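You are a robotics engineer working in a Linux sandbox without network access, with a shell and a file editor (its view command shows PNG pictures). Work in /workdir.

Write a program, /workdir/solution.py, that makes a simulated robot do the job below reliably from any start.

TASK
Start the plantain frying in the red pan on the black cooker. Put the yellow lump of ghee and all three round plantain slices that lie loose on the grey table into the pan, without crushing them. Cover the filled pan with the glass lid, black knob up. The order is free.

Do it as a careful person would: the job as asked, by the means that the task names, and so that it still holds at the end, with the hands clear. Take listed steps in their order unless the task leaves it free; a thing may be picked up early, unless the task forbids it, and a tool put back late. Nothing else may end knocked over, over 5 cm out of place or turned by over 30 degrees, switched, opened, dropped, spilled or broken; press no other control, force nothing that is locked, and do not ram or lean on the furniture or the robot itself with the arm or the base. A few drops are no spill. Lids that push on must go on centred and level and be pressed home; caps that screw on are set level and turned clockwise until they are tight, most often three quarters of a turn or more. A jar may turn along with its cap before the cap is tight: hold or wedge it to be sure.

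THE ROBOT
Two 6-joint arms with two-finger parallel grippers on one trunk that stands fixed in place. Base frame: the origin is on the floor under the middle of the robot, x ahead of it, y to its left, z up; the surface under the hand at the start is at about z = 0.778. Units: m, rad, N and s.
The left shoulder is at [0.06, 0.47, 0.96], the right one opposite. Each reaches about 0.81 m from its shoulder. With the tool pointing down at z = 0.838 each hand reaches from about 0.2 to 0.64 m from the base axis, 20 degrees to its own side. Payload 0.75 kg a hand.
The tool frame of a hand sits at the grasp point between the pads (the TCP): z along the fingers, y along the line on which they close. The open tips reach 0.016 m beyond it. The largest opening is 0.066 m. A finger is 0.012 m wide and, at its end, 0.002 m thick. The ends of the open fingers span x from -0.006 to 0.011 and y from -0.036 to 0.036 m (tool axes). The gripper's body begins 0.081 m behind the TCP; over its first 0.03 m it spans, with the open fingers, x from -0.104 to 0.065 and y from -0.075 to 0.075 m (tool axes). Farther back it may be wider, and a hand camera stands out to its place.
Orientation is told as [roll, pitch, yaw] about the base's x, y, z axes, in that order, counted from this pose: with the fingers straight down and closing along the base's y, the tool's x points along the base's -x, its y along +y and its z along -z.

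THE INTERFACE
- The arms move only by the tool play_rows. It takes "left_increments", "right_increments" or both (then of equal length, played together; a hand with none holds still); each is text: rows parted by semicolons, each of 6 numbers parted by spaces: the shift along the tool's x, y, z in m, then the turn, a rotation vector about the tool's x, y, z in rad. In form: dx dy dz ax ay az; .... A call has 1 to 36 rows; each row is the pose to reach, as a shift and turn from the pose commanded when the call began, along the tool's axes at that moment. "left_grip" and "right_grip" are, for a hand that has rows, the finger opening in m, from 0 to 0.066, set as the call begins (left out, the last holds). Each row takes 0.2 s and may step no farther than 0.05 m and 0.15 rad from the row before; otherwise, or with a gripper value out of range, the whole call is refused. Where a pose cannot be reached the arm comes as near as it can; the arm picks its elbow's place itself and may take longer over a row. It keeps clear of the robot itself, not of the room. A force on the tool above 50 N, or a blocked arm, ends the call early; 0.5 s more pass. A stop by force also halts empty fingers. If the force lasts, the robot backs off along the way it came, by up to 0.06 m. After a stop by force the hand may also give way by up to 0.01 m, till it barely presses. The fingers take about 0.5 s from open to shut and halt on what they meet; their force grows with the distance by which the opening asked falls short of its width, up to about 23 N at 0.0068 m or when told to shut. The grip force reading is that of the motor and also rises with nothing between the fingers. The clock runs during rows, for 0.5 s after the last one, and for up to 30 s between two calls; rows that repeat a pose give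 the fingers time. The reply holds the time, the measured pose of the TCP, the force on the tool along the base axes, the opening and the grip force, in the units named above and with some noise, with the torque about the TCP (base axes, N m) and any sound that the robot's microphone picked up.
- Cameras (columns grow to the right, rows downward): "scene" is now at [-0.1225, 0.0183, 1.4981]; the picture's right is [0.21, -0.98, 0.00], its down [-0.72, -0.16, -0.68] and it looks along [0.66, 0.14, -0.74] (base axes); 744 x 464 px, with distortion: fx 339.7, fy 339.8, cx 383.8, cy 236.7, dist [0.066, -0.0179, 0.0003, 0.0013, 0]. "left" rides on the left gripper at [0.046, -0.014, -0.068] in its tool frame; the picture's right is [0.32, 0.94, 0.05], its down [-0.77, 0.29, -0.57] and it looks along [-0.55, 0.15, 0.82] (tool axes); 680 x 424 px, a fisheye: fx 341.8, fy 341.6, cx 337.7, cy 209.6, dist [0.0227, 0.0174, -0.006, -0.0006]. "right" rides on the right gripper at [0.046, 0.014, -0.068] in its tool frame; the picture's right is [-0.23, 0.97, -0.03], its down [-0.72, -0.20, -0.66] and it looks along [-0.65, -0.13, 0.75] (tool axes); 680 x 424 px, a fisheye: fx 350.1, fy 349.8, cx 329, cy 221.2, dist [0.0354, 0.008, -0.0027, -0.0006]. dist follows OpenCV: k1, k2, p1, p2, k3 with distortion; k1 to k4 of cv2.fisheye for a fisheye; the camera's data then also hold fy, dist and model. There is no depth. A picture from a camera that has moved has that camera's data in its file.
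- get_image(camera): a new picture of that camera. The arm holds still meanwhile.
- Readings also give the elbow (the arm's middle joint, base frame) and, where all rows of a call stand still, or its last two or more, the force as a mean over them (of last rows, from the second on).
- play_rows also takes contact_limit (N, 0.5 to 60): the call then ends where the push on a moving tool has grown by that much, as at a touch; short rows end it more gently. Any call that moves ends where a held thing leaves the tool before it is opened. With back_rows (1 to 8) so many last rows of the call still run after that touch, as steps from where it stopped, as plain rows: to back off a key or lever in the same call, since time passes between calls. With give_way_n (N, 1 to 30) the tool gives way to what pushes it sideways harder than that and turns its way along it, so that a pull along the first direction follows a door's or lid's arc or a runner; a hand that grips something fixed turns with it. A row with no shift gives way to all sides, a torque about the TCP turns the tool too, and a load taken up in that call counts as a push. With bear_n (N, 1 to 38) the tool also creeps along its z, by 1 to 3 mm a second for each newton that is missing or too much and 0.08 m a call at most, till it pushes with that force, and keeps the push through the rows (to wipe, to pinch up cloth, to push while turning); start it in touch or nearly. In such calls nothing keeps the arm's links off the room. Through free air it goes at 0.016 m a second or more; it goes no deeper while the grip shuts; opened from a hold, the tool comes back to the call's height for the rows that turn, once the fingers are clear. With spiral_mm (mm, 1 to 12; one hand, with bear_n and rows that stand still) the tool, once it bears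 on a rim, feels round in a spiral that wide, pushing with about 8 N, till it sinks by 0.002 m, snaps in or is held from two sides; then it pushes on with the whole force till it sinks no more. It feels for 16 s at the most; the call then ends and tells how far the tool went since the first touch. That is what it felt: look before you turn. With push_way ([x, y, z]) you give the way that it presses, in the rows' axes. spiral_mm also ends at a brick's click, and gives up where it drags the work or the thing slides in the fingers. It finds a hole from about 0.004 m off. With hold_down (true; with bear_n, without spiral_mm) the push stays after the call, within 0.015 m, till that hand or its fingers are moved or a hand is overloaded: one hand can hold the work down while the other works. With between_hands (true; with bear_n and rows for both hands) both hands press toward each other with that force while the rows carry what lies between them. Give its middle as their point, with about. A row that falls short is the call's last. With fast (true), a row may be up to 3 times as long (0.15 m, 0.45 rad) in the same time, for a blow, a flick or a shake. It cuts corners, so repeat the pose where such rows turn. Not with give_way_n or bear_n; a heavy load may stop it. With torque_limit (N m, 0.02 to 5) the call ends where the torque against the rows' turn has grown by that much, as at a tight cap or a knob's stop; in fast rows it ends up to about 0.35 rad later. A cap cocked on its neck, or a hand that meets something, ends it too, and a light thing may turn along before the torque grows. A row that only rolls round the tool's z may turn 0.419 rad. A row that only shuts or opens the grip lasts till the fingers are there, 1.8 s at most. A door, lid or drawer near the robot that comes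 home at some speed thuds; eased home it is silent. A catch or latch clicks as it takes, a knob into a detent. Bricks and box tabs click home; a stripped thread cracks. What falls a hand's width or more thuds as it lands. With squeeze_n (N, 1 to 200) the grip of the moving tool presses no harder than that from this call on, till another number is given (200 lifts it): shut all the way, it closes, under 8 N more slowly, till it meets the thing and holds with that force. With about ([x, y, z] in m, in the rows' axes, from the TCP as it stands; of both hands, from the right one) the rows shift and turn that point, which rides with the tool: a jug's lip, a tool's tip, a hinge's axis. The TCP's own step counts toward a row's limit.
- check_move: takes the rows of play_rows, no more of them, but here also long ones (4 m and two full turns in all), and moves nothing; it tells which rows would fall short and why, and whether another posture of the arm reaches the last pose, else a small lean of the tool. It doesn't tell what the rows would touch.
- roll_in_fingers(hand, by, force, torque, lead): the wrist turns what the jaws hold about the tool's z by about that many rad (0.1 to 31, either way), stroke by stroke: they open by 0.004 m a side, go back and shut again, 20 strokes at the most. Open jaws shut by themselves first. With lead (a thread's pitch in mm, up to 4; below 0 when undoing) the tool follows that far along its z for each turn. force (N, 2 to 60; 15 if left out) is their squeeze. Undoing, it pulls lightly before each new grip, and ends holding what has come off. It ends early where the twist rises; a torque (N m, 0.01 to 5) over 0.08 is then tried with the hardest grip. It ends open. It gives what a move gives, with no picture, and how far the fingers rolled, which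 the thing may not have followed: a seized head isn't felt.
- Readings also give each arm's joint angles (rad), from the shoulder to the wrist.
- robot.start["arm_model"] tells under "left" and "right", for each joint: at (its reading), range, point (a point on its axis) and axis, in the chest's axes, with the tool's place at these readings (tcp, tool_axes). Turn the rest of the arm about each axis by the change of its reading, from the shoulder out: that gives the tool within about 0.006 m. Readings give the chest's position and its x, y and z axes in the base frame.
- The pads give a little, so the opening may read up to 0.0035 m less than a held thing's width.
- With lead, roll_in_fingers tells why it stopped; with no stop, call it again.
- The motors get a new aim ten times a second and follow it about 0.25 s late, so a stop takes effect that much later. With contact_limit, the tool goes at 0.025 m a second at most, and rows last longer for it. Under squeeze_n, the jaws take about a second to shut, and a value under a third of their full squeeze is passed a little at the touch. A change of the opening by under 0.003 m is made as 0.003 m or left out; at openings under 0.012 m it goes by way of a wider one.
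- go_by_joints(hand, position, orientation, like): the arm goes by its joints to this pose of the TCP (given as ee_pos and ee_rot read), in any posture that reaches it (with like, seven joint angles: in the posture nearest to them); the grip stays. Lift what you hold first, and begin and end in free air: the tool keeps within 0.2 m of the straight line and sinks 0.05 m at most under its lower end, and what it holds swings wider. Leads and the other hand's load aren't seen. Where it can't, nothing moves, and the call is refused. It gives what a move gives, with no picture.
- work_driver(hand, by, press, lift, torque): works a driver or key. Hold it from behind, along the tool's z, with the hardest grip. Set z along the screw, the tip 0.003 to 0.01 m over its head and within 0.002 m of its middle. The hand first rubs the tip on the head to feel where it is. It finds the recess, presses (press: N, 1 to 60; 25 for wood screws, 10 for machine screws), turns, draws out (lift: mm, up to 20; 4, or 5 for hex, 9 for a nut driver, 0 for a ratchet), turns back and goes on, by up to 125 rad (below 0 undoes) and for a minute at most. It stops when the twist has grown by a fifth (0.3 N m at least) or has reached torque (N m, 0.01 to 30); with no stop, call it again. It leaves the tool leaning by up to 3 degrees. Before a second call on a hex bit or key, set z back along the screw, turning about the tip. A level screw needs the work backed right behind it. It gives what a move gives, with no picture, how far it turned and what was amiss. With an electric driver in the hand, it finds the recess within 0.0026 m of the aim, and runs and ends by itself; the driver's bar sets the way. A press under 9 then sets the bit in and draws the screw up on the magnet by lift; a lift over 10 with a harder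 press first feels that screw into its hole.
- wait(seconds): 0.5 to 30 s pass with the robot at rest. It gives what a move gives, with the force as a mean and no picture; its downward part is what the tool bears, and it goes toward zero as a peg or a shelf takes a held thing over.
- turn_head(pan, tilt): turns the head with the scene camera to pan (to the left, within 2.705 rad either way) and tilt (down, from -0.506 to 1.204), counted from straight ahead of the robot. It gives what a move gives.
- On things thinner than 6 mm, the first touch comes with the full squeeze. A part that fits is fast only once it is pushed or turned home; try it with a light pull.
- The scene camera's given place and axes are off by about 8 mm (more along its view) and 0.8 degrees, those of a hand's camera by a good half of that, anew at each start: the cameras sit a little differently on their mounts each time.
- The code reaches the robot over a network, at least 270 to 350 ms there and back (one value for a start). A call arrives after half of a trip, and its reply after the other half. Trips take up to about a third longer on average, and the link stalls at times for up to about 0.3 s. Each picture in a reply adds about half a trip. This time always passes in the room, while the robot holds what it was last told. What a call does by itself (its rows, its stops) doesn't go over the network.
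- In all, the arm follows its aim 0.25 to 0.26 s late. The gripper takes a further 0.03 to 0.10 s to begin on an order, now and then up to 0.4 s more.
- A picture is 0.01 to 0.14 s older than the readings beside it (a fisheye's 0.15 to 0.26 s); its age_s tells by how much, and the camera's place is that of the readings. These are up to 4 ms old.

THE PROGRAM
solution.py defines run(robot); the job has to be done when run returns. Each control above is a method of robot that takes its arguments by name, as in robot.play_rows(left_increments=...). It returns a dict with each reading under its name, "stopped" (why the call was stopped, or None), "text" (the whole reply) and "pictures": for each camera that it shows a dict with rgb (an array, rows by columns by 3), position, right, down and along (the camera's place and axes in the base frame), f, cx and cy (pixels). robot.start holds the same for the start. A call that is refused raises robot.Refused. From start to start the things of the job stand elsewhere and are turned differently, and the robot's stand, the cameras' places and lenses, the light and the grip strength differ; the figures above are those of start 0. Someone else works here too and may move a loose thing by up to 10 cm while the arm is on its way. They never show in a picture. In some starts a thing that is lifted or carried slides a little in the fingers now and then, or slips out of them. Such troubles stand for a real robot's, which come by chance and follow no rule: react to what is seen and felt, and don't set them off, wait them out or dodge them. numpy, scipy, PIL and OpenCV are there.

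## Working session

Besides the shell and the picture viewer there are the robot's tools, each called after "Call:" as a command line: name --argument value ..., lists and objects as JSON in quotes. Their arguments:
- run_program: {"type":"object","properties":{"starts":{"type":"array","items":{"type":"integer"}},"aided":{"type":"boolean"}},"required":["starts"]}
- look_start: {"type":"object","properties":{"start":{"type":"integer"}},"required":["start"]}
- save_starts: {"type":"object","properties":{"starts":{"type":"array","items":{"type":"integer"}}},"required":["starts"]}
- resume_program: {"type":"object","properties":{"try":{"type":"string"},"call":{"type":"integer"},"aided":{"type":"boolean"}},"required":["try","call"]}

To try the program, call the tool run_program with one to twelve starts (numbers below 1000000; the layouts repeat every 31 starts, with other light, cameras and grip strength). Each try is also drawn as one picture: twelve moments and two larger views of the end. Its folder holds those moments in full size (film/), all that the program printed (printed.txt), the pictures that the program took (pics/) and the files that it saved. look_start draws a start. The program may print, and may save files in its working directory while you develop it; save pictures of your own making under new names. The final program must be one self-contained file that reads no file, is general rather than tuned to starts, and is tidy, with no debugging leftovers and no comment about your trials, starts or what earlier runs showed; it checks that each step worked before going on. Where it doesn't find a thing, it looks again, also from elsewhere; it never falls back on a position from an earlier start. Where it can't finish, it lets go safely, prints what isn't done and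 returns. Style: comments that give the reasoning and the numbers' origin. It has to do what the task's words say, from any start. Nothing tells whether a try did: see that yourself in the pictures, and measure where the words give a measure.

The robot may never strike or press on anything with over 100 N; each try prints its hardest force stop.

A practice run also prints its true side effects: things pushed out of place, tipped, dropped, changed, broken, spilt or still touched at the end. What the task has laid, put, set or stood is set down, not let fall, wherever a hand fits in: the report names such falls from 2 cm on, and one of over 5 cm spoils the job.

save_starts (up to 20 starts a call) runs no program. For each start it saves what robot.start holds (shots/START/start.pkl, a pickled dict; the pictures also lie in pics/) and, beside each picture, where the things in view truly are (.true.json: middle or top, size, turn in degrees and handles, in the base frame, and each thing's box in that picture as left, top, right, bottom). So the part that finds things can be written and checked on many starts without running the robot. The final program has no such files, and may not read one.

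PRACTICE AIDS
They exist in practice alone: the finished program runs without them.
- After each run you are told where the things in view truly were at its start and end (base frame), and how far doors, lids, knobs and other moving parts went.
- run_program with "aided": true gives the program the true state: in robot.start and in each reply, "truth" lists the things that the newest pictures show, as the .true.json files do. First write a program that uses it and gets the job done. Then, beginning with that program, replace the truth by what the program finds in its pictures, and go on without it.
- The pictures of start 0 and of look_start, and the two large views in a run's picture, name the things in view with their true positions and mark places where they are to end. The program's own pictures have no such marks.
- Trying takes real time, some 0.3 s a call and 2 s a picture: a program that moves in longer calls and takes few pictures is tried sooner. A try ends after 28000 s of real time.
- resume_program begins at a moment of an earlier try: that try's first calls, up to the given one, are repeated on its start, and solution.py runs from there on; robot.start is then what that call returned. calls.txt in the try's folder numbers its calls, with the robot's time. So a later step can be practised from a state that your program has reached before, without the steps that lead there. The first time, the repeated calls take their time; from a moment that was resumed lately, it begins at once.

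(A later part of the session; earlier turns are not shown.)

```bash
cd /workdir && ls -la . src dev && cat src/10_head.py src/20_view.py
```

```text
.:
total 40
drwxr-xr-x  8 agent agent 4096 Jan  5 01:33 .
drwxr-xr-x 22 root  root  4096 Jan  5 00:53 ..
drwxr-xr-x  2 agent agent 4096 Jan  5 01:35 dev
drwxr-xr-x  2 agent agent 4096 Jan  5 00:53 pics
drwxr-xr-x 14 agent agent 4096 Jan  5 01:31 runs
drwxr-xr-x 38 agent agent 4096 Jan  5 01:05 shots
-rw-r--r--  1 agent agent 3347 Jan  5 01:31 solution.py
drwxr-xr-x  2 agent agent 4096 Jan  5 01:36 src
drwxr-xr-x  3 agent agent 4096 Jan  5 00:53 start0

dev:
total 3968
drwxr-xr-x 2 agent agent    4096 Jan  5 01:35 .
drwxr-xr-x 8 agent agent    4096 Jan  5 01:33 ..
-rw-r--r-- 1 agent agent    1511 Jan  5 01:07 a1.py
-rw-r--r-- 1 agent agent     337 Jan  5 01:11 a2.py
-rw-r--r-- 1 agent agent    1661 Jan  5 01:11 a3.py
-rw-r--r-- 1 agent agent    1737 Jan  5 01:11 a4.py
-rw-r--r-- 1 agent agent    1773 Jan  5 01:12 a5.py
-rw-r--r-- 1 agent agent    1217 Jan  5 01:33 b1.py
-rw-r--r-- 1 agent agent     890 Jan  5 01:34 b2.py
-rw-r--r-- 1 agent agent    3435 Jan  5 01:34 b3.py
-rw-r--r-- 1 agent agent    1945 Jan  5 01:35 b4.py
-rw-r--r-- 1 agent agent    1891 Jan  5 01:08 base0.py
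-rw-r--r-- 1 agent agent    1064 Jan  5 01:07 geo.py
-rw-r--r-- 1 agent agent 1588173 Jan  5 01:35 m1.png
-rw-r--r-- 1 agent agent 2141219 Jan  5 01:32 m2.png
-rw-r--r-- 1 agent agent     610 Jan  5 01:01 mont.py
-rw-r--r-- 1 agent agent  256059 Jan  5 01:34 obs.pkl
-rw-r--r-- 1 agent agent     836 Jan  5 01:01 tab.py
-rw-r--r-- 1 agent agent     808 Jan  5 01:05 tab2.py
-rw-r--r-- 1 agent agent     547 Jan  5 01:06 tab3.py
-rw-r--r-- 1 agent agent     370 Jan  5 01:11 truth.py

src:
total 48
drwxr-xr-x 2 agent agent  4096 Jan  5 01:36 .
drwxr-xr-x 8 agent agent  4096 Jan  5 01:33 ..
-rw-r--r-- 1 agent agent  3171 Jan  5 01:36 10_head.py
-rw-r--r-- 1 agent agent 14348 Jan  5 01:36 20_view.py
-rw-r--r-- 1 agent agent  6964 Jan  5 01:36 30_map.py
-rw-r--r-- 1 agent agent  9019 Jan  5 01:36 40_arm.py
"""Put the ghee and the plantain slices into the pan and cover it with the lid.

The right hand moves the food, the left hand the lid. The arms' readings are some degrees
off, so all pictures go into one least-squares map that holds the things' places together
with the cameras' errors. Each thing is looked at again just before it is touched, and each
step is checked in a picture afterwards. Units: m, rad and N, in the base frame.
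"""
import itertools

import cv2
import numpy as np
from scipy import ndimage
from scipy.spatial.transform import Rotation

UP = np.array([0.0, 0.0, 1.0])
DOWN = np.diag([-1.0, 1.0, -1.0])       # the tool's axes at roll = pitch = yaw = 0

# Usual sizes of the things. They only start the search; the map measures them anew.
TABLE_Z = 0.778
COOKER_HEIGHT = 0.06
COOKER_SIZE = np.array([0.31, 0.38])
PAN_DEPTH = 0.065
PAN_RADIUS = 0.118                      # inner edge of the steel rim
KNOB_HEIGHT = 0.055                     # middle of the knob's cap over the lid's foot
KNOB_WIDTH = 0.042
THICKNESS = {"slice": 0.010, "ghee": 0.016}

# The hand, in tool axes.
TIP = np.array([0.003, 0.0, 0.016])     # midway between the fingers' ends
TIP_HALF_WIDTH = 0.005
OPEN = 0.066


class Trouble(Exception):
    """A step could not be done."""


# ---------------------------------------------------------------- geometry

def unit(vectors):
    return vectors / np.linalg.norm(vectors, axis=-1, keepdims=True)


def turn(vector):
    """Rotation matrix of a rotation vector."""
    return cv2.Rodrigues(np.asarray(vector, float))[0]


def turn_vector(matrix):
    return Rotation.from_matrix(matrix).as_rotvec()


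def heading(angle):
    return np.array([np.cos(angle), np.sin(angle), 0.0])


def flat(vector):
    return np.array([vector[0], vector[1], 0.0])


def apart(a, b):
    """Horizontal distance."""
    return float(np.hypot(a[0] - b[0], a[1] - b[1]))


def on_table(places):
    """Whether places lie in the part of the room where the table is sought."""
    return (places[..., 0] > 0.2) & (places[..., 0] < 1.0) & (abs(places[..., 1]) < 0.7)


def attitude(azimuth, lean, roll=0.0):
    """Tool axes with the fingers leaning from straight down toward the azimuth."""
    angles = np.stack(np.broadcast_arrays(azimuth, np.pi - np.asarray(lean), roll), -1)
    return Rotation.from_euler("ZYZ", angles).as_matrix()


def read_pose(reading, hand):
    axes = Rotation.from_euler("xyz", reading[hand + "_ee_rot"]).as_matrix() @ DOWN
    return np.array(reading[hand + "_ee_pos"], float), axes


def finger_outline(side, opening):
    """Corners of one finger's cross-sections, from its end to its root."""
    # z, middle in x, half width in x, thickness in y, as the hand's silhouette shows them.
    sections = [(0.016, 0.003, 0.005, 0.002), (-0.014, 0.001, 0.014, 0.016),
                (-0.026, 0.001, 0.019, 0.020), (-0.038, 0.0, 0.023, 0.024),
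                (-0.048, 0.0, 0.028, 0.025), (-0.068, 0.0, 0.021, 0.026)]
    return np.array([[x + sign * half, side * (opening / 2 + depth), z]
                     for z, x, half, thickness in sections
                     for sign in (1, -1) for depth in (thickness, 0.0)])


# ---------------------------------------------------------------- pictures

class View:
    """A picture, freed of its colour cast, with its camera's lens and place."""

    def __init__(self, camera, picture, reading):
        self.camera = camera
        self.lens = np.array([[picture["f"], 0, picture["cx"]],
                              [0, picture.get("fy", picture["f"]), picture["cy"]], [0, 0, 1.0]])
        self.distortion = np.array(picture.get("dist", np.zeros(5)), float)
        self.fisheye = picture.get("model") == "fisheye"
        axes = np.column_stack([picture["right"], picture["down"], picture["along"]])
        self.told = np.array(picture["position"], float), Rotation.from_matrix(axes).as_matrix()
        self.origin, self.axes = self.told      # Map.place corrects these
        if camera != "scene":
            self.tool = read_pose(reading, camera)
            self.opening = reading[camera + "_gripper_width"]

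        # The table is grey and makes up most of the light pixels in its direction: scale it to 1.
        rgb = picture["rgb"].astype(np.float32)
        rows, columns = np.mgrid[:rgb.shape[0]:6, :rgb.shape[1]:6].reshape(2, -1)
        places = self.on_level(self.rays(np.column_stack([columns, rows])), TABLE_Z)
        sample = rgb[rows, columns]
        light = sample.min(axis=1) >= 0.5 * np.percentile(sample.min(axis=1), 95)
        table = light & on_table(places)
        self.rgb = rgb / np.median(sample[table if table.sum() > 150 else light], axis=0)
        self.grey = self.rgb.mean(axis=2)
        self.free = np.ones(self.grey.shape, np.float32)    # 0 where a finger hides the room

    def pixels(self, local):
        """Pixels of points given in the camera's own axes."""
        x, y, z = np.moveaxis(local, -1, 0)
        k = self.distortion
        if self.fisheye:
            r = np.hypot(x, y) + 1e-12
            t = np.minimum(np.arctan2(r, z), 1.5)
            scale = t * np.polyval([k[3], k[2], k[1], k[0], 1], t * t) / r
            u, v = x * scale, y * scale
        else:
            x, y = x / z, y / z
            s = x * x + y * y
            scale = np.polyval([k[4], k[1], k[0], 1], np.minimum(s, 2.5))
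            u = x * scale + 2 * k[2] * x * y + k[3] * (s + 2 * x * x)
            v = y * scale + 2 * k[3] * x * y + k[2] * (s + 2 * y * y)
        return np.stack([u, v], -1) * self.lens.diagonal()[:2] + self.lens[:2, 2]

    def rays(self, pixels):
        """Unit rays through pixels, in the camera's own axes."""
        undistort = cv2.fisheye.undistortPoints if self.fisheye else cv2.undistortPoints
        ideal = undistort(np.array(pixels, float).reshape(-1, 1, 2), self.lens, self.distortion)
        return unit(np.column_stack([ideal[:, 0], np.ones(len(ideal))]))

    def rays_to(self, points):
        return unit((np.asarray(points) - self.origin) @ self.axes)

    def on_level(self, rays, z):
        """Where rays meet the level plane at height z."""
        ways = rays @ self.axes.T
        return self.origin + ways * (z - self.origin[2]) / np.minimum(ways[..., 2:], -0.02)

    def sample(self, image, points):
        """An image's values at a two-dimensional array of places; 0 outside the picture."""
        return cv2.remap(image, self.pixels(self.rays_to(points)).astype(np.float32), None,
                         cv2.INTER_LINEAR)

    def sees(self, points):
        return self.sample(self.free, points) > 0.99


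def level_grid(centre, half, step, yaw=0.0):
    """Square grid of places round a centre; sampling a view there gives a plan view."""
    ticks = np.arange(-round(half / step), round(half / step) + 1) * step
    return (centre + ticks[:, None, None] * heading(yaw)
            + ticks[None, :, None] * heading(yaw + np.pi / 2))


def patches(mask, least):
    """The connected parts of a mask that have at least so many pixels."""
    count, labels, stats, _ = cv2.connectedComponentsWithStats(mask.astype(np.uint8))
    return [labels == i for i in range(1, count) if stats[i, cv2.CC_STAT_AREA] >= least]


def outline_of(patch):
    contours, _ = cv2.findContours(patch.astype(np.uint8), cv2.RETR_EXTERNAL,
                                   cv2.CHAIN_APPROX_NONE)
    return max(contours, key=len)[:, 0]


class Blob:
    """A yellow patch of a picture, measured as if it lay level at height z."""

    def __init__(self, view, patch, yellow, z):
        hull = cv2.convexHull(outline_of(patch))
        filled = cv2.fillConvexPoly(np.zeros(patch.shape, np.uint8), hull, 1)
        self.outline = view.on_level(view.rays(outline_of(filled)), z)
        middle = self.outline.mean(axis=0)
        m = cv2.moments((1000 * (self.outline - middle)[:, :2]).astype(np.float32))
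        area = max(m["m00"], 1.0)
        self.centre = middle + np.array([m["m10"], m["m01"], 0.0]) / area / 1000
        spread = np.linalg.eigvalsh([[m["mu20"], m["mu11"]], [m["mu11"], m["mu02"]]]) / area
        self.short, self.long = 4 * np.sqrt(np.maximum(spread, 0.01)) / 1000    # as an ellipse
        self.ray = view.rays_to(self.centre)
        self.yellow = np.percentile(yellow[patch], 75)
        self.solid = patch.sum() / filled.sum()

        grown = cv2.dilate(filled, np.ones((5, 5), np.uint8)) > 0
        self.whole = bool(view.free[grown].all() and grown[1:-1, 1:-1].sum() == grown.sum())
        # Loose food has only grey or black round it, unlike a part of a jar or a nut in a bowl.
        around = self.centre + 1.45 * (self.outline - self.centre)
        self.alone = np.percentile(view.sample(yellow, around[None]), 70) < 0.03 + 0.1 * self.yellow

    def extent(self, way):
        """How far the outline reaches from the centre against and along a direction."""
        along = (self.outline - self.centre) @ way
        return along.min(), along.max()

    def is_lump(self):
        """Whether it has a slice's or the ghee's size and their plump, convex shape."""
        return (0.022 < self.short < 0.06 and self.long < 1.9 * self.short and self.solid > 0.8
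                and self.alone)


def yellowness(view):
    """Lack of blue as a share of the brightness: under 0.06 for the table, 0.1 to 0.5 for a
    slice and more for the ghee. Red, green and dark things count as 0."""
    red, green, blue = cv2.split(cv2.GaussianBlur(view.rgb, (0, 0), 1.0))
    bright = (red + green) / 2
    share = (bright - blue) / np.maximum(bright, 0.7)
    return share * ((green > 0.55 * red) & (green < 1.25 * red) & (bright > 0.4))


def find_food(view, z):
    """Yellow blobs no larger than a lump of food, taken to lie with their middles at height z."""
    yellow = yellowness(view)
    blobs = []
    for patch in patches(yellow > 0.065, 15):
        # A blurred edge truly lies about where the colour has fallen to half.
        cores = patches(patch & (yellow > 0.45 * np.percentile(yellow[patch], 75)), 15)
        blobs += [Blob(view, core, yellow, z) for core in cores]
    return [blob for blob in blobs
            if blob.long < 0.08 and blob.short > 0.01 and blob.yellow > 0.085
            and on_table(blob.centre)]


def find_knobs(view, z):
    """Round black blobs of the knob's size, each with the middle of its cap as centre."""
    step = 0.0015
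    grid = level_grid(np.array([0.5, 0.3, z]), 0.42, step)
    dark = (view.sample(cv2.GaussianBlur(view.grey, (0, 0), 0.8), grid) < 0.58) & view.sees(grid)
    # A disc of half the knob's width fits neither into the cord nor into the pan's handles.
    disc = cv2.getStructuringElement(cv2.MORPH_ELLIPSE, (int(KNOB_WIDTH / 2 / step) | 1,) * 2)
    knobs = []
    for patch in patches(cv2.morphologyEx(dark.astype(np.uint8), cv2.MORPH_OPEN, disc), 200):
        places = grid[patch]
        sight = unit(places.mean(axis=0) - view.origin)
        away = unit(flat(sight))
        across = np.cross(UP, away)
        width, length = np.ptp(places @ across), np.ptp(places @ away)
        # The neck shows on the near side, so go by the far edge. The cap's edge is rounded
        # by 5 mm, which a slanting view draws out.
        far = (places @ away).max() - 0.005 * (1 / -sight[2] - 1)
        centre = ((far - width / 2) * away + ((places @ across).min() + width / 2) * across
                  + z * UP)
        around = circle(centre, np.array([1.4 * width]))
        seen = view.sees(around)
        if (0.7 < width / KNOB_WIDTH < 1.35 and 0.75 < length / width < 3
                and view.sees(circle(centre, np.array([0.6 * width]))).all()
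                and seen.mean() > 0.4 and (view.sample(view.grey, around)[seen] > 0.6).mean() > 0.7):
            knobs.append((centre, width))
    return knobs


ANGLES = np.linspace(0, 2 * np.pi, 120, endpoint=False)


def circle(centre, radii):
    """Places on level circles, as an array of angles by radii."""
    ways = np.column_stack([np.cos(ANGLES), np.sin(ANGLES), np.zeros_like(ANGLES)])
    return centre + ways[:, None, :] * np.asarray(radii)[..., None]


def brightening(view, lines):
    """On each line of places, where dark turns to light, and whether it does so clearly."""
    values = np.minimum(view.sample(view.grey, lines), 0.9)
    slope = ndimage.gaussian_filter1d(values, 1.5, axis=1, order=1, mode="nearest")
    rows, best = np.arange(len(lines)), slope.argmax(axis=1)
    last = lines.shape[1] - 1
    before = values[rows, np.maximum(best - 8, 0)]
    after = ndimage.maximum_filter1d(values, 9, axis=1)[rows, np.minimum(best + 4, last)]
    clear = ((after - before > 0.13) & (before < 0.55) & (best > 1) & (best < last - 1)
             & view.sees(lines).all(axis=1))
    return lines[rows, best], clear


def search_ring(view, guess, radii, span):
    """Centre and radius of the bright ring round a dark disc that fits the picture best."""
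    step = 0.002
    grid = level_grid(guess, span + max(radii) + 0.01, step)
    plan = np.minimum(view.sample(view.grey, grid), 0.6)
    seen = cv2.erode(view.sees(grid).astype(np.uint8), np.ones((7, 7), np.uint8))
    slopes = [ndimage.gaussian_filter(plan, 1.0, order=order) * seen for order in ((1, 0), (0, 1))]
    strength = np.maximum(np.hypot(*slopes), 0.03)          # every clear edge counts alike
    near = np.linalg.norm(grid - guess, axis=2) <= span
    best = (-1.0, guess, radii[0])
    for radius in radii:
        offsets = level_grid(np.zeros(3), radius + 0.008, step)
        distance = np.linalg.norm(offsets, axis=2) + 1e-9
        band = np.exp(-0.5 * ((distance - radius + step) / step) ** 2)
        score = sum(cv2.filter2D(slopes[i] / strength, -1, band * offsets[..., i] / distance)
                    for i in (0, 1)) / band.sum() * near
        if score.max() > best[0]:
            best = (score.max(), grid.reshape(-1, 3)[score.argmax()], radius)
    return best[1:]


def trace_ring(view, centre, radius, slack):
    """Places on the inner edge of a bright ring that lies within slack of a circle."""
    # Second harmonics allow for the oval that a slightly tilted camera makes of a circle.
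    basis = np.column_stack([np.ones_like(ANGLES), np.cos(ANGLES), np.sin(ANGLES),
                             np.cos(2 * ANGLES), np.sin(2 * ANGLES)])
    shape = np.zeros(5)
    for window in (slack, 0.005):
        offsets = np.arange(-window, window, 0.0005)
        places, clear = brightening(view, circle(centre, radius + (basis @ shape)[:, None] + offsets))
        excess = np.linalg.norm(places - centre, axis=1) - radius
        for scale in np.geomspace(window, 0.001, 8):
            weighted = basis.T * clear / (1 + ((excess - basis @ shape) / scale) ** 2) ** 2
            shape = np.linalg.solve(weighted @ basis + np.diag([0.01, 0.01, 0.01, 0.3, 0.3]),
                                    weighted @ excess)
    return places[clear & (abs(excess - basis @ shape) < 0.0015)]


def fit_circle(places):
    terms = np.column_stack([2 * places[:, :2], np.ones(len(places))])
    x, y, rest = np.linalg.lstsq(terms, (places[:, :2] ** 2).sum(axis=1), rcond=None)[0]
    return np.array([x, y, places[0, 2]]), np.sqrt(rest + x * x + y * y)


def trace_edge(view, start, along, outward, length, slack):
    """Places on a straight edge, dark within and light outward, near the given line."""
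    steps = np.arange(0.0, length, 0.004)
    lines = (start + steps[:, None, None] * along
             + np.arange(-slack, slack, 0.0005)[None, :, None] * outward)
    # Several short windows, so that another edge or a finger nearby doesn't hide this one.
    found = [brightening(view, lines[:, i:i + 40]) for i in range(0, lines.shape[1] - 39, 20)]
    places = np.concatenate([places[clear] for places, clear in found])
    if len(places):     # print on the cooker is bright too, but only the table stays bright
        beyond = places[:, None] + np.linspace(0.004, 0.014, 6)[:, None] * outward
        places = places[view.sample(view.grey, beyond).min(axis=1) > 0.45]
    _, first = np.unique(np.round(places / 0.001), axis=0, return_index=True)
    places = places[first]
    best = places[:0]
    for slant in np.arange(-0.3, 0.3, 0.008) if len(places) else ():
        offset = (places - start) @ (outward + slant * along)
        agree = abs(offset[:, None] - offset) < 0.0013
        if agree.sum(axis=1).max() > len(best):
            best = places[agree[agree.sum(axis=1).argmax()]]
    return best


def find_fingertips(views):
    """Pixels of the two open fingers' outer tips, which stay put while the room moves behind."""
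    grey = np.max([cv2.GaussianBlur(view.grey, (0, 0), 0.7) for view in views], axis=0)
    view = views[0]
    rows, columns = np.indices(grey.shape)
    tips = {}
    for side in (1, -1):
        outline = view.pixels(view.rays_to(view.true_tool[0] + finger_outline(side, OPEN)
                                           @ view.true_tool[1].T))
        tip, root = outline[0], outline[8:12].mean(axis=0)
        near = np.hypot(columns - tip[0], rows - tip[1]) < 70       # the mount's error, and more
        dark, light = np.percentile(grey[near], [2, 70])
        parts = patches(near & (grey < (dark + light) / 2), 200)
        if parts and dark < 0.7 * light:
            edge = outline_of(max(parts, key=np.sum))
            # The tip is the corner that juts out between the finger's back and its blunt end.
            way = unit(tip - root) + unit(tip - outline[3])
            tips[side] = edge[(edge @ way).argmax()]
    return tips
```

```bash
cd /workdir && cat src/30_map.py src/40_arm.py
```

```text
# ---------------------------------------------------------------- the map

class Touch:
    """The moment at which a hand's fingertips rest on the table; the map takes it like a view."""

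    def __init__(self, hand, reading):
        self.camera = hand
        self.tool = self.told = read_pose(reading, hand)
        self.opening = reading[hand + "_gripper_width"]


class Map:
    """Least-squares estimate of the things' places and of the cameras' and arms' errors."""

    PIXEL = 0.003       # the angle of one pixel, taken as the error of a sighting

    def __init__(self, arms):
        self.arms = arms
        self.value, self.prior = {}, {}
        self.sightings = {}                 # view: [(kind, landmark, rays)]
        self.latest = {}                    # hand: its newest view in the map
        # A camera's error is a turn and a shift, of the sizes that the robot's data state.
        self.add("scene", np.zeros(6), [0.012] * 3 + [0.008, 0.008, 0.012])
        for hand in arms:
            self.add((hand, "mount"), np.zeros(6), [0.008] * 3 + [0.005] * 3)
            # An arm's error is an offset of each joint, largest in the wrist, and a sag.
            self.add((hand, "arm"), np.zeros(9), [0.02] * 3 + [0.045] * 3 + [0.003, 0.003, 0.006])
        self.add("table", [TABLE_Z], [0.04])

    def add(self, name, value, spread):
        self.value[name] = np.array(value, float)
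        self.prior[name] = np.array(value, float), np.array(spread, float)

    def landmark(self, place, height, height_spread, extra=0.0, extra_spread=1.0):
        """A new landmark: x, y, its height over the table and a radius or a direction."""
        name = len(self.value)
        self.add(name, [place[0], place[1], height, extra], [0.1, 0.1, height_spread, extra_spread])
        return name

    @property
    def table(self):
        return self.value["table"][0]

    def where(self, landmark):
        return self.value[landmark][:3] + self.table * UP

    def extra(self, landmark):
        return self.value[landmark][3]

    def arm_error(self, hand, twists, view=None):
        """Turn and shift from the read pose of the TCP to its true pose."""
        offsets = self.value[hand, "arm"]
        error = twists @ (offsets[:6] + self.value.get(view, 0.0))
        return turn(error[:3]), error[3:] + offsets[6:]

    def place(self, view):
        """Put a view's camera where the map now holds it to have been."""
        origin, axes = view.told
        if view.camera == "scene":
            error = self.value["scene"]
            view.origin, view.axes = origin + axes @ error[3:], axes @ turn(error[:3])
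            return
        position, tool = view.tool
        if not hasattr(view, "twists"):
            view.twists = self.arms[view.camera].twists(position, tool)
        twist, shift = self.arm_error(view.camera, view.twists, view)
        mount = self.value[view.camera, "mount"]
        view.true_tool = position + shift, twist @ tool
        view.origin = position + shift + twist @ (origin - position + tool @ mount[3:])
        view.axes = twist @ axes @ turn(mount[:3])

    def note(self, view, kind, landmark, rays):
        if view not in self.sightings and view.camera != "scene":
            # The joints' play makes each posture's error a little different.
            self.add(view, np.zeros(6), [0.0015] * 3 + [0.008, 0.006, 0.008])
            self.latest[view.camera] = view
        self.sightings.setdefault(view, []).append((kind, landmark, rays))

    def misfits(self, view):
        """For each sighting of a view, how far it is from the map, in standard errors."""
        self.place(view)
        misfits = []
        for kind, landmark, rays in self.sightings[view]:
            if kind == "point":
                misfit = (view.rays_to(self.where(landmark)) - rays) / self.PIXEL
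                misfit /= np.hypot(1, 0.001 / self.PIXEL    # a lump's middle is vague by 1 mm
                                   / np.linalg.norm(self.where(landmark) - view.origin))
            elif kind in ("tips", "touch"):
                position, tool = view.true_tool
                ends = np.array([finger_outline(side, view.opening)[:4] for side in (1, -1)])
                ends = position + ends @ tool.T
                misfit = ((view.rays_to(ends[:, 0]) - rays).ravel() / self.PIXEL if kind == "tips"
                          else np.array([ends[..., 2].min() - self.table]) / 0.0007)
            else:
                middle, extra = self.where(landmark), self.extra(landmark)
                places = view.on_level(rays, middle[2])
                if kind == "ring":
                    off = np.linalg.norm(places - middle, axis=1) - extra
                else:
                    off = (places - middle) @ heading(extra - (kind == "right edge") * np.pi / 2)
                # Neighbouring places on a curve err alike; ten of them count as one.
                misfit = off / np.linalg.norm(places - view.origin, axis=1) / self.PIXEL / 10 ** 0.5
            misfits.append(misfit)
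        return misfits

    def solve(self, tolerances=(20, 6, 3)):
        """Gauss-Newton steps that give less and less weight to sightings that don't fit."""
        ends = np.cumsum([len(value) for value in self.value.values()])
        slots = {name: np.arange(end - len(value), end)
                 for (name, value), end in zip(self.value.items(), ends)}
        mean, spread = (np.concatenate([prior[i] for prior in self.prior.values()]) for i in (0, 1))
        for tolerance in tolerances:
            normal = np.diag(spread ** -2.0)
            gradient = (np.concatenate(list(self.value.values())) - mean) / spread ** 2
            for view, sightings in self.sightings.items():
                names = ["scene"] if view.camera == "scene" else [
                    (view.camera, "arm"), (view.camera, "mount"), view]
                names += dict.fromkeys(["table"] + [s[1] for s in sightings if s[1] is not None])
                misfits = self.misfits(view)
                weight = np.concatenate([np.full(len(m), 1 / (1 + m @ m / tolerance ** 2))
                                         for m in misfits])
                misfit, slopes = np.concatenate(misfits), []
                for name in names:
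                    for i in range(len(self.value[name])):
                        self.value[name][i] += 1e-5
                        slopes.append((np.concatenate(self.misfits(view)) - misfit) / 1e-5)
                        self.value[name][i] -= 1e-5
                slopes, used = np.array(slopes), np.concatenate([slots[name] for name in names])
                normal[np.ix_(used, used)] += slopes * weight @ slopes.T
                gradient[used] += slopes * weight @ misfit
            step = np.linalg.solve(normal, gradient)
            for name, slot in slots.items():
                self.value[name] -= step[slot]
        for view in self.sightings:
            self.place(view)


# ---------------------------------------------------------------- the arms

class Arm:
    """One arm's geometry and moves. Targets are true places of the point between the fingertips.

    The shoulder's friction makes a rising hand trail its command by up to 4 cm, a sinking one
    by a few millimetres. So every exact place is approached from above, and lifts are generous.
    """

    def __init__(self, job, hand):
        self.job, self.hand = job, hand
        start = job.reading
        model = start["arm_model"][hand]
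        shoulder, elbow, wrist = (np.array(model["point"][i]) for i in (1, 3, 5))
        self.shoulder = shoulder + start["chest position"]
        self.upper, self.fore = np.linalg.norm(elbow - shoulder), np.linalg.norm(wrist - elbow)
        self.wrist = np.array(model["tool_axes"]) @ (wrist - model["tcp"])
        self.least_rise = (np.arcsin((elbow - shoulder)[2] / self.upper)
                           - (model["range"][1][1] - model["at"][1]))
        self.command = read_pose(start, hand)
        camera, (position, axes) = start["pictures"][hand], self.command
        self.lens = (camera["position"] - position) @ axes
        self.camera_body = self.lens - 0.01 * np.array(camera["along"]) @ axes

    # Geometry; position and axes are the TCP's and may be stacks of them.

    def azimuth(self, place):
        return np.arctan2(place[1] - self.shoulder[1], place[0] - self.shoulder[0])

    def posture(self, position, axes):
        """Elbow, wrist, and by how much the wrist could go farther out."""
        wrist = position + axes @ self.wrist
        span = wrist - self.shoulder
        out, length = unit(span * [1, 1, 0]), np.linalg.norm(span, axis=-1, keepdims=True)
        slope = np.arcsin(span[..., 2:] / length)

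        def elbow_at(rise):
            return self.shoulder + self.upper * (np.cos(rise) * out + np.sin(rise) * UP)

        cosine = (self.upper ** 2 + length ** 2 - self.fore ** 2) / (2 * self.upper * length)
        # Reach ends at the shoulder's stop, or with the elbow 0.24 rad short of straight.
        farthest = elbow_at(np.maximum(self.least_rise, slope + 0.12))
        return (elbow_at(slope + np.arccos(np.clip(cosine, -1, 1))), wrist,
                self.fore - np.linalg.norm(wrist - farthest, axis=-1))

    def reaches(self, position, axes, spare=0.001):
        """In reach, and with the wrist bent: a straight one can't turn the hand sideways."""
        elbow, wrist, left = self.posture(position, axes)
        forearm, fingers = unit(wrist - elbow), axes[..., 2]
        return ((left > spare) & ((forearm * fingers).sum(-1) < np.cos(0.2))
                & (fingers[..., 2] < forearm[..., 2]))

    def twists(self, position, axes):
        """Turn and shift of the TCP for one radian of each joint, as columns."""
        elbow, wrist, _ = self.posture(position, axes)
        side, forearm = unit(np.cross(UP, wrist - self.shoulder)), unit(wrist - elbow)
        lines = [(UP, self.shoulder), (side, self.shoulder), (side, elbow), (forearm, wrist),
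                 (unit(np.cross(forearm, axes[:, 2])), wrist), (axes[:, 2], wrist)]
        return np.array([[*axis, *np.cross(axis, position - point)] for axis, point in lines]).T

    def body(self, opening):
        """The hand's outline as balls (x, y, z, radius) in tool axes."""
        points = [*finger_outline(1, opening), *finger_outline(-1, opening)]
        points += itertools.product((-0.021, 0.021), np.linspace(-0.075, 0.075, 11),
                                    (-0.07, -0.094))                                    # rail
        points += itertools.product((-0.104, -0.06), (-0.022, 0.022), (-0.085, -0.12))  # bracket
        balls = [(*point, 0.0) for point in points] + [(*self.camera_body, 0.013)]
        return np.array(balls + [(-0.008, 0.0, z, 0.03) for z in (-0.12, -0.16, -0.2)])

    # Readings.

    def error(self, position, axes):
        world = self.job.map
        return world.arm_error(self.hand, self.twists(position, axes), world.latest.get(self.hand))

    def pose(self):
        """True place of the point between the fingertips, and the tool's true axes."""
        position, axes = read_pose(self.job.reading, self.hand)
        twist, shift = self.error(position, axes)
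        return position + shift + twist @ axes @ TIP, twist @ axes

    @property
    def tip(self):
        return self.pose()[0]

    @property
    def opening(self):
        return self.job.reading[self.hand + "_gripper_width"]

    # Moves.

    def call(self, rows, **options):
        text = ";".join(" ".join(f"{number:.5f}" for number in row) for row in rows)
        self.job.reading = self.job.robot.play_rows(**{self.hand + "_increments": text}, **options)
        position, axes = read_pose(self.job.reading, self.hand)
        astray = (np.linalg.norm(position - self.command[0]) > 0.08
                  or np.linalg.norm(turn_vector(axes.T @ self.command[1])) > 0.22)
        if self.job.reading["stopped"] or astray:
            self.command = position, axes       # the next rows count from where it halted
            raise Trouble(f"the {self.hand} arm halted: {self.job.reading['stopped'] or 'short'}")

    def play(self, position, axes, pace):
        """Go straight to a commanded pose of the TCP, easing in and out; pace 1 is the fastest."""
        while True:
            start, frame = self.command
            whole = np.concatenate([(position - start) @ frame, turn_vector(frame.T @ axes)])
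            # Easing makes the longest row pi / 2 times the mean; rows allow 0.05 m and 0.15 rad.
            rows = max(np.linalg.norm(whole[:3]) / 0.03, np.linalg.norm(whole[3:]) / 0.09) / pace
            share = min(1.0, 35 / max(rows, 1))
            whole *= share
            self.command = start + frame @ whole[:3], frame @ turn(whole[3:])
            ease = 0.5 - 0.5 * np.cos(np.linspace(0, np.pi, int(rows * share) + 2)[1:])
            self.call(ease[:, None] * whole)
            if share == 1.0:
                return

    def move(self, tip, axes, pace=1.0):
        """Bring the fingertips to a place; where it is too far, the hand leans out more."""
        side = unit(np.cross(tip - self.shoulder, UP))
        for lean in np.arange(0.0, 1.0, 0.01):
            true_axes = turn(lean * side) @ axes
            position = tip - true_axes @ TIP
            twist, shift = self.error(position, true_axes)
            if self.reaches(position - shift, twist.T @ true_axes):
                return self.play(position - shift, twist.T @ true_axes, pace)
        raise Trouble(f"{np.round(tip, 2)} is out of the {self.hand} arm's reach")

    def nudge(self, shift, pace=0.5):
        """Shift the fingertips a little by waist, shoulder and wrist. The elbow stays, since
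        a nearly straight arm would turn each of its millimetres into several in height."""
        position, axes = self.command
        goal = position + axes @ TIP + shift
        for _ in range(4):
            tip, wrist = position + axes @ TIP, position + axes @ self.wrist
            side = unit(np.cross(UP, wrist - self.shoulder))
            lines = [(side, wrist), (side, self.shoulder), (UP, self.shoulder)]
            effect = np.column_stack([np.cross(axis, tip - point) for axis, point in lines])
            for (axis, point), angle in zip(lines, np.linalg.solve(effect, goal - tip)):
                swing = turn(axis * angle)
                position, axes = point + swing @ (position - point), swing @ axes
        self.play(position, axes, pace)

    def swing_up(self, height, pace=0.5):
        """Raise the command by the shoulder alone, which always stays within reach."""
        position, axes = self.command
        side = unit(np.cross(position + axes @ self.wrist - self.shoulder, UP))
        swing = turn(side * height / apart(position, self.shoulder))
        self.play(self.shoulder + swing @ (position - self.shoulder), swing @ axes, pace)

    def descend(self, goal):
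        """Sink onto a place in ever shorter steps, each making good the sideways error."""
        for _ in range(8):
            gap = goal - self.tip
            if gap[2] > -0.0012:
                return
            sink = -gap[2] if gap[2] > -0.005 else -0.6 * gap[2]
            self.nudge(np.clip(flat(gap), -0.012, 0.012) - sink * UP)
            if sink > 0.004 and (goal - self.tip)[2] - gap[2] < 0.15 * sink:
                raise Trouble(f"something stops the {self.hand} hand on its way down")

    def feel_down(self, depth, step=0.003):
        """Sink till the hand no longer follows. The soft arm then presses with about 1 N a mm."""
        for _ in range(int(depth / step) + 1):
            height = self.tip[2]
            self.nudge(-step * UP)
            if height - self.tip[2] < 0.3 * step:
                return True
        return False

    def grip(self, opening, squeeze):
        self.call(np.zeros((2, 6)), squeeze_n=squeeze,
                  **{self.hand + "_grip": float(np.clip(opening, 0, OPEN))})
```

```bash
cd /workdir && cat solution.py; cat dev/b3.py; cat dev/truth.py; cat dev/mont.py
```

```text
import numpy as np, pickle, cv2
from scipy.spatial.transform import Rotation as Ro
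np.set_printoptions(precision=4,suppress=True,linewidth=200)
DOWN=np.diag([-1.,1,-1])
def rot(v): return Ro.from_rotvec(v).as_matrix()
def rv(R): return Ro.from_matrix(R).as_rotvec()
def pose(r,h): return np.array(r[h+'_ee_pos']),Ro.from_euler('xyz',r[h+'_ee_rot']).as_matrix()@DOWN
def ori(az,tilt,roll=0): return rot([0,0,az])@rot([0,-tilt,0])@DOWN@rot([0,0,roll])
LOG=[]
class Arm:
    def __init__(s,robot,h):
        s.robot=robot;s.h=h;s.p,s.R=pose(robot.start,h);s.r=robot.start
        s.sh=np.array([0.06,0.47 if h=='left' else -0.47,0.96])
    def rows(s,p,R,step=0.04,astep=0.13,hold=0):
        d=s.R.T@(np.array(p)-s.p);a=rv(s.R.T@R)
        n=max(1,int(np.ceil(max(np.linalg.norm(d)/step,np.linalg.norm(a)/astep))))
        rows=[np.r_[d,a]*min(1,(i+1)/n) for i in range(n+hold)]
        return ';'.join(' '.join('%.5f'%x for x in r) for r in rows)
    def move(s,p,R,grip=None,step=0.04,hold=0,quiet=False,**kw):
        kw[s.h+'_increments']=s.rows(p,R,step,hold=hold)
        if grip is not None: kw[s.h+'_grip']=grip
        r=s.robot.play_rows(**kw);s.p=np.array(p,float);s.R=R;s.r=r
        s.rep();return r
    def rep(s):
        r=s.r;p,R=pose(r,s.h)
        print('%.1f'%r['clock'],s.h,'cmd',s.p,'err',p-s.p,'rerr',rv(R@s.R.T),'F',r[s.h+'_force'],'w',r[s.h+'_gripper_width'],r[s.h+'_grasp_force'],'q',r[s.h+'_joint angles'],r['stopped'])
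    def go(s,p,R):
        s.r=s.robot.go_by_joints(hand=s.h,position=list(map(float,p)),orientation=list(map(float,Ro.from_matrix(R@DOWN).as_euler('xyz'))))
        s.p=np.array(p,float);s.R=R;s.rep()
    def az(s,p): return np.arctan2(p[1]-s.sh[1],p[0]-s.sh[0])
def snap(robot,c,tag=''):
    w=robot.wait(seconds=0.5);r=robot.get_image(camera=c);r={**w,**r};r['tag']=tag;LOG.append(r);return r
def dump(): pickle.dump(LOG,open('log.pkl','wb'))
def reach(A,p,R):
    d=p-R@[.003,0,.1997]-A.sh;r=np.hypot(d[0],d[1]);e=np.radians(8.8)
    if np.arctan2(d[2],r)>e+.15: return .595-np.linalg.norm(d)
    return .3-np.hypot(r-.3059*np.cos(e),d[2]-.3059*np.sin(e))
def view(A,X,dist,daz,tilt,roll=0,off=0.35):
    for t in np.arange(tilt,1.2,.03):
        R=ori(A.az(X)+daz,t,roll);p=X-R@(np.array([.05,0,-.068])+dist*np.array([-np.sin(off),0,np.cos(off)]))
        if reach(A,p,R)>.008: break
    p[2]=max(p[2],.875)
    A.move(p+[0,0,.04],R);A.move(p,R);snap(A.robot,A.h,'v')
def run(robot):
  try:
    Arm.rep=lambda s:None
    L=Arm(robot,'left');A=Arm(robot,'right');LOG.append(dict(robot.start,tag='start'))
    L.move([0.30,0.50,1.2],ori(0.1,0.1));A.move([0.33,-0.47,1.2],ori(0.0,0.1))
    robot.turn_head(pan=0.0,tilt=0.8);r=snap(robot,'scene','over');T=r['truth']+robot.start['truth']
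    F=np.mean([t['centre'] for t in T if t['name'] in('ghee lump','plantain slice')],0)
    P=np.mean([t['centre'] for t in T if t['name']=='red kadai pan'],0)+[0,0,.035]
    K=np.mean([t['centre'] for t in T if t['name']=='glass pan lid'],0)+[0,0,.02]
    view(A,F,.42,0,0);view(A,F,.25,-.3,0.1,-.3);view(A,F,.25,.9,0.5);view(A,F,.19,0,0.4)
    A.move(A.p+[-.05,0,.2],A.R)
    view(A,P,.27,0,0,off=.45);view(A,P,.2,0,0.3,off=.45)
    A.move([0.33,-0.47,1.2],ori(0.0,0.1))
    view(L,K,.34,0,0);view(L,K,.22,-.5,.2);view(L,K,.14,0,.65,off=.4)
    L.move(L.p+[0,0,.22],L.R)
    view(L,P,.3,0,.3)
  finally: dump()
import sys,glob,pickle,time,os
sys.path.insert(0,'/workdir/dev')
from truth import truth
from mont import mont
for f in ['src/10_head.py','src/20_view.py']: exec(open(f).read())
np.set_printoptions(precision=1,suppress=True,linewidth=200)
def mask(v):
    for side in(1,-1):
        o=v.pixels(v.rays_to(v.true_tool[0]+finger_outline(side,v.opening)@v.true_tool[1].T))
        for i in range(0,20,4): cv2.fillConvexPoly(v.free,cv2.convexHull(np.rint(o[i:i+8]).astype(np.int32)),0)
    v.free=cv2.erode(v.free,np.ones((9,9),np.uint8))
def place(v,mount,e):
    p,R=v.tool;R2=turn(e[:3])@R;p2=p+e[3:];v.true_tool=p2,R2
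    v.origin=p2+R2@(R.T@(v.told[0]-p)+mount[3:]);v.axes=R2@turn(mount[:3])@R.T@v.told[1]
def curve_res(v,kind,rays,X):
    if kind=='pt': return ((v.rays_to(X)-rays)/.003).ravel()
    P=v.on_level(rays,X[2]);d=np.linalg.norm(P-v.origin,axis=1)*.003
    if kind=='ring': return (np.linalg.norm(P-X[:3],axis=1)-X[3])/d*np.sqrt(10/len(P))
    return (P-X[:3])@heading(X[3]-(kind=='right')*np.pi/2)/d*np.sqrt(4/len(P))
OUT={};ims=[]
if __name__=='__main__':
  for s in [1,2,3,5,7,14,16,20]:
    L=pickle.load(open(f'runs/007_start{s}/log.pkl','rb'));T=truth(s);ck=T['induction cooker'];z0=ck['foot_top_z'][0]
    F=np.array([T['ghee lump']['centre']]+[t['centre'] for t in T['slices']]);yaw=np.radians(ck['yaw'])
    cor=np.array(ck['centre'])+.155*heading(yaw)+.1915*heading(yaw-np.pi/2)+[0,0,.03];pan=np.r_[T['red kadai pan']['centre'][:2],z0+.14]
    for h,idx in (('right',[0,2,3,4,5,6,7]),('left',[0,8,9,10,11])):
        V=[View(h,L[i]['pictures'][h],L[i]) for i in idx]
        for v in V: place(v,np.zeros(6),np.zeros(6))
        tips=find_fingertips(V);v=V[1]
        def f(m):
            place(v,m,np.zeros(6))
            return np.r_[m/np.repeat([.008,.005],3),np.concatenate([(v.rays_to(v.true_tool[0]+v.true_tool[1]@finger_outline(k,OPEN)[0])-v.rays(u)[0])/.003 for k,u in tips.items()])]
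        r=least_squares(f,np.zeros(6));m=r.x;print(s,h,m*1000,'%.1f'%r.cost)
        O=[]
        for v in V:
            place(v,m,np.zeros(6));mask(v);obs=[];im=(v.rgb[...,::-1]*150).clip(0,255).astype(np.uint8).copy();im[v.free==0,2]+=50
            B=[b for b in find_food(v,z0+.006) if b.whole and b.is_lump()]
            for b in B:
                d=np.linalg.norm(F-b.centre,axis=1)
                if d.min()<.033 and h=='right': obs.append(('pt',b.ray,d.argmin()))
            if v.sees(circle(pan,[.115])).mean()>.3:
                cen,rr=search_ring(v,pan,PAN_RADIUS*np.linspace(.88,1.1,12),.05);P=trace_ring(v,cen,rr,.01)
                if len(P)>35: obs.append(('ring',v.rays_to(P),0))
            if (v.origin-cor)@heading(yaw)<-.01 and h=='right':
                P=trace_edge(v,cor,heading(yaw+np.pi/2),heading(yaw),.38,.04)
                if len(P)>12: obs.append(('far',v.rays_to(P),0))
            if (v.origin-cor)@heading(yaw-np.pi/2)<-.01 and h=='right':
                P=trace_edge(v,cor,-heading(yaw),heading(yaw-np.pi/2),.3,.04)
                if len(P)>12: obs.append(('right',v.rays_to(P),0))
            for k,ry,_ in obs:
                for u in v.pixels(np.atleast_2d(ry)): cv2.circle(im,tuple(u.astype(int)),3,(0,255,0) if k!='pt' else (255,0,0),-1)
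            if s in(3,16) and h=='right': ims.append(im)
            v.rgb=v.grey=v.free=None;O.append((v.__dict__,obs))
        OUT[s,h]=m,O
  pickle.dump(OUT,open('dev/obs.pkl','wb'));mont(ims[:6]+ims[7:13],4,'dev/m1.png',.55)
import json,numpy as np
def truth(s):
    T={}
    for c in ['scene','right','left']:
        for t in json.load(open(f'/workdir/shots/{s}/pics/000_{c}.true.json'))['things']:
            T[(t['name'],tuple(t['centre']))]=t
    o={'slices':[]}
    for (n,c),t in sorted(T.items()):
        if n=='plantain slice': o['slices'].append(t)
        else: o[n]=t
    return o
import sys,cv2,numpy as np
def mont(ims,cols,out,scale=1):
    ims=[cv2.imread(i) if isinstance(i,str) else i for i in ims]
    ims=[cv2.resize(i,None,fx=scale,fy=scale,interpolation=cv2.INTER_AREA if scale<1 else cv2.INTER_CUBIC) for i in ims]
    h=max(i.shape[0] for i in ims);w=max(i.shape[1] for i in ims)
    rows=(len(ims)+cols-1)//cols
    M=np.zeros((rows*h,cols*w,3),np.uint8)
    for k,i in enumerate(ims):
        M[k//cols*h:k//cols*h+i.shape[0],k%cols*w:k%cols*w+i.shape[1]]=i
    cv2.imwrite(out,M)
if __name__=='__main__':
    mont(sys.argv[4:],int(sys.argv[2]),sys.argv[1],float(sys.argv[3]))
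```

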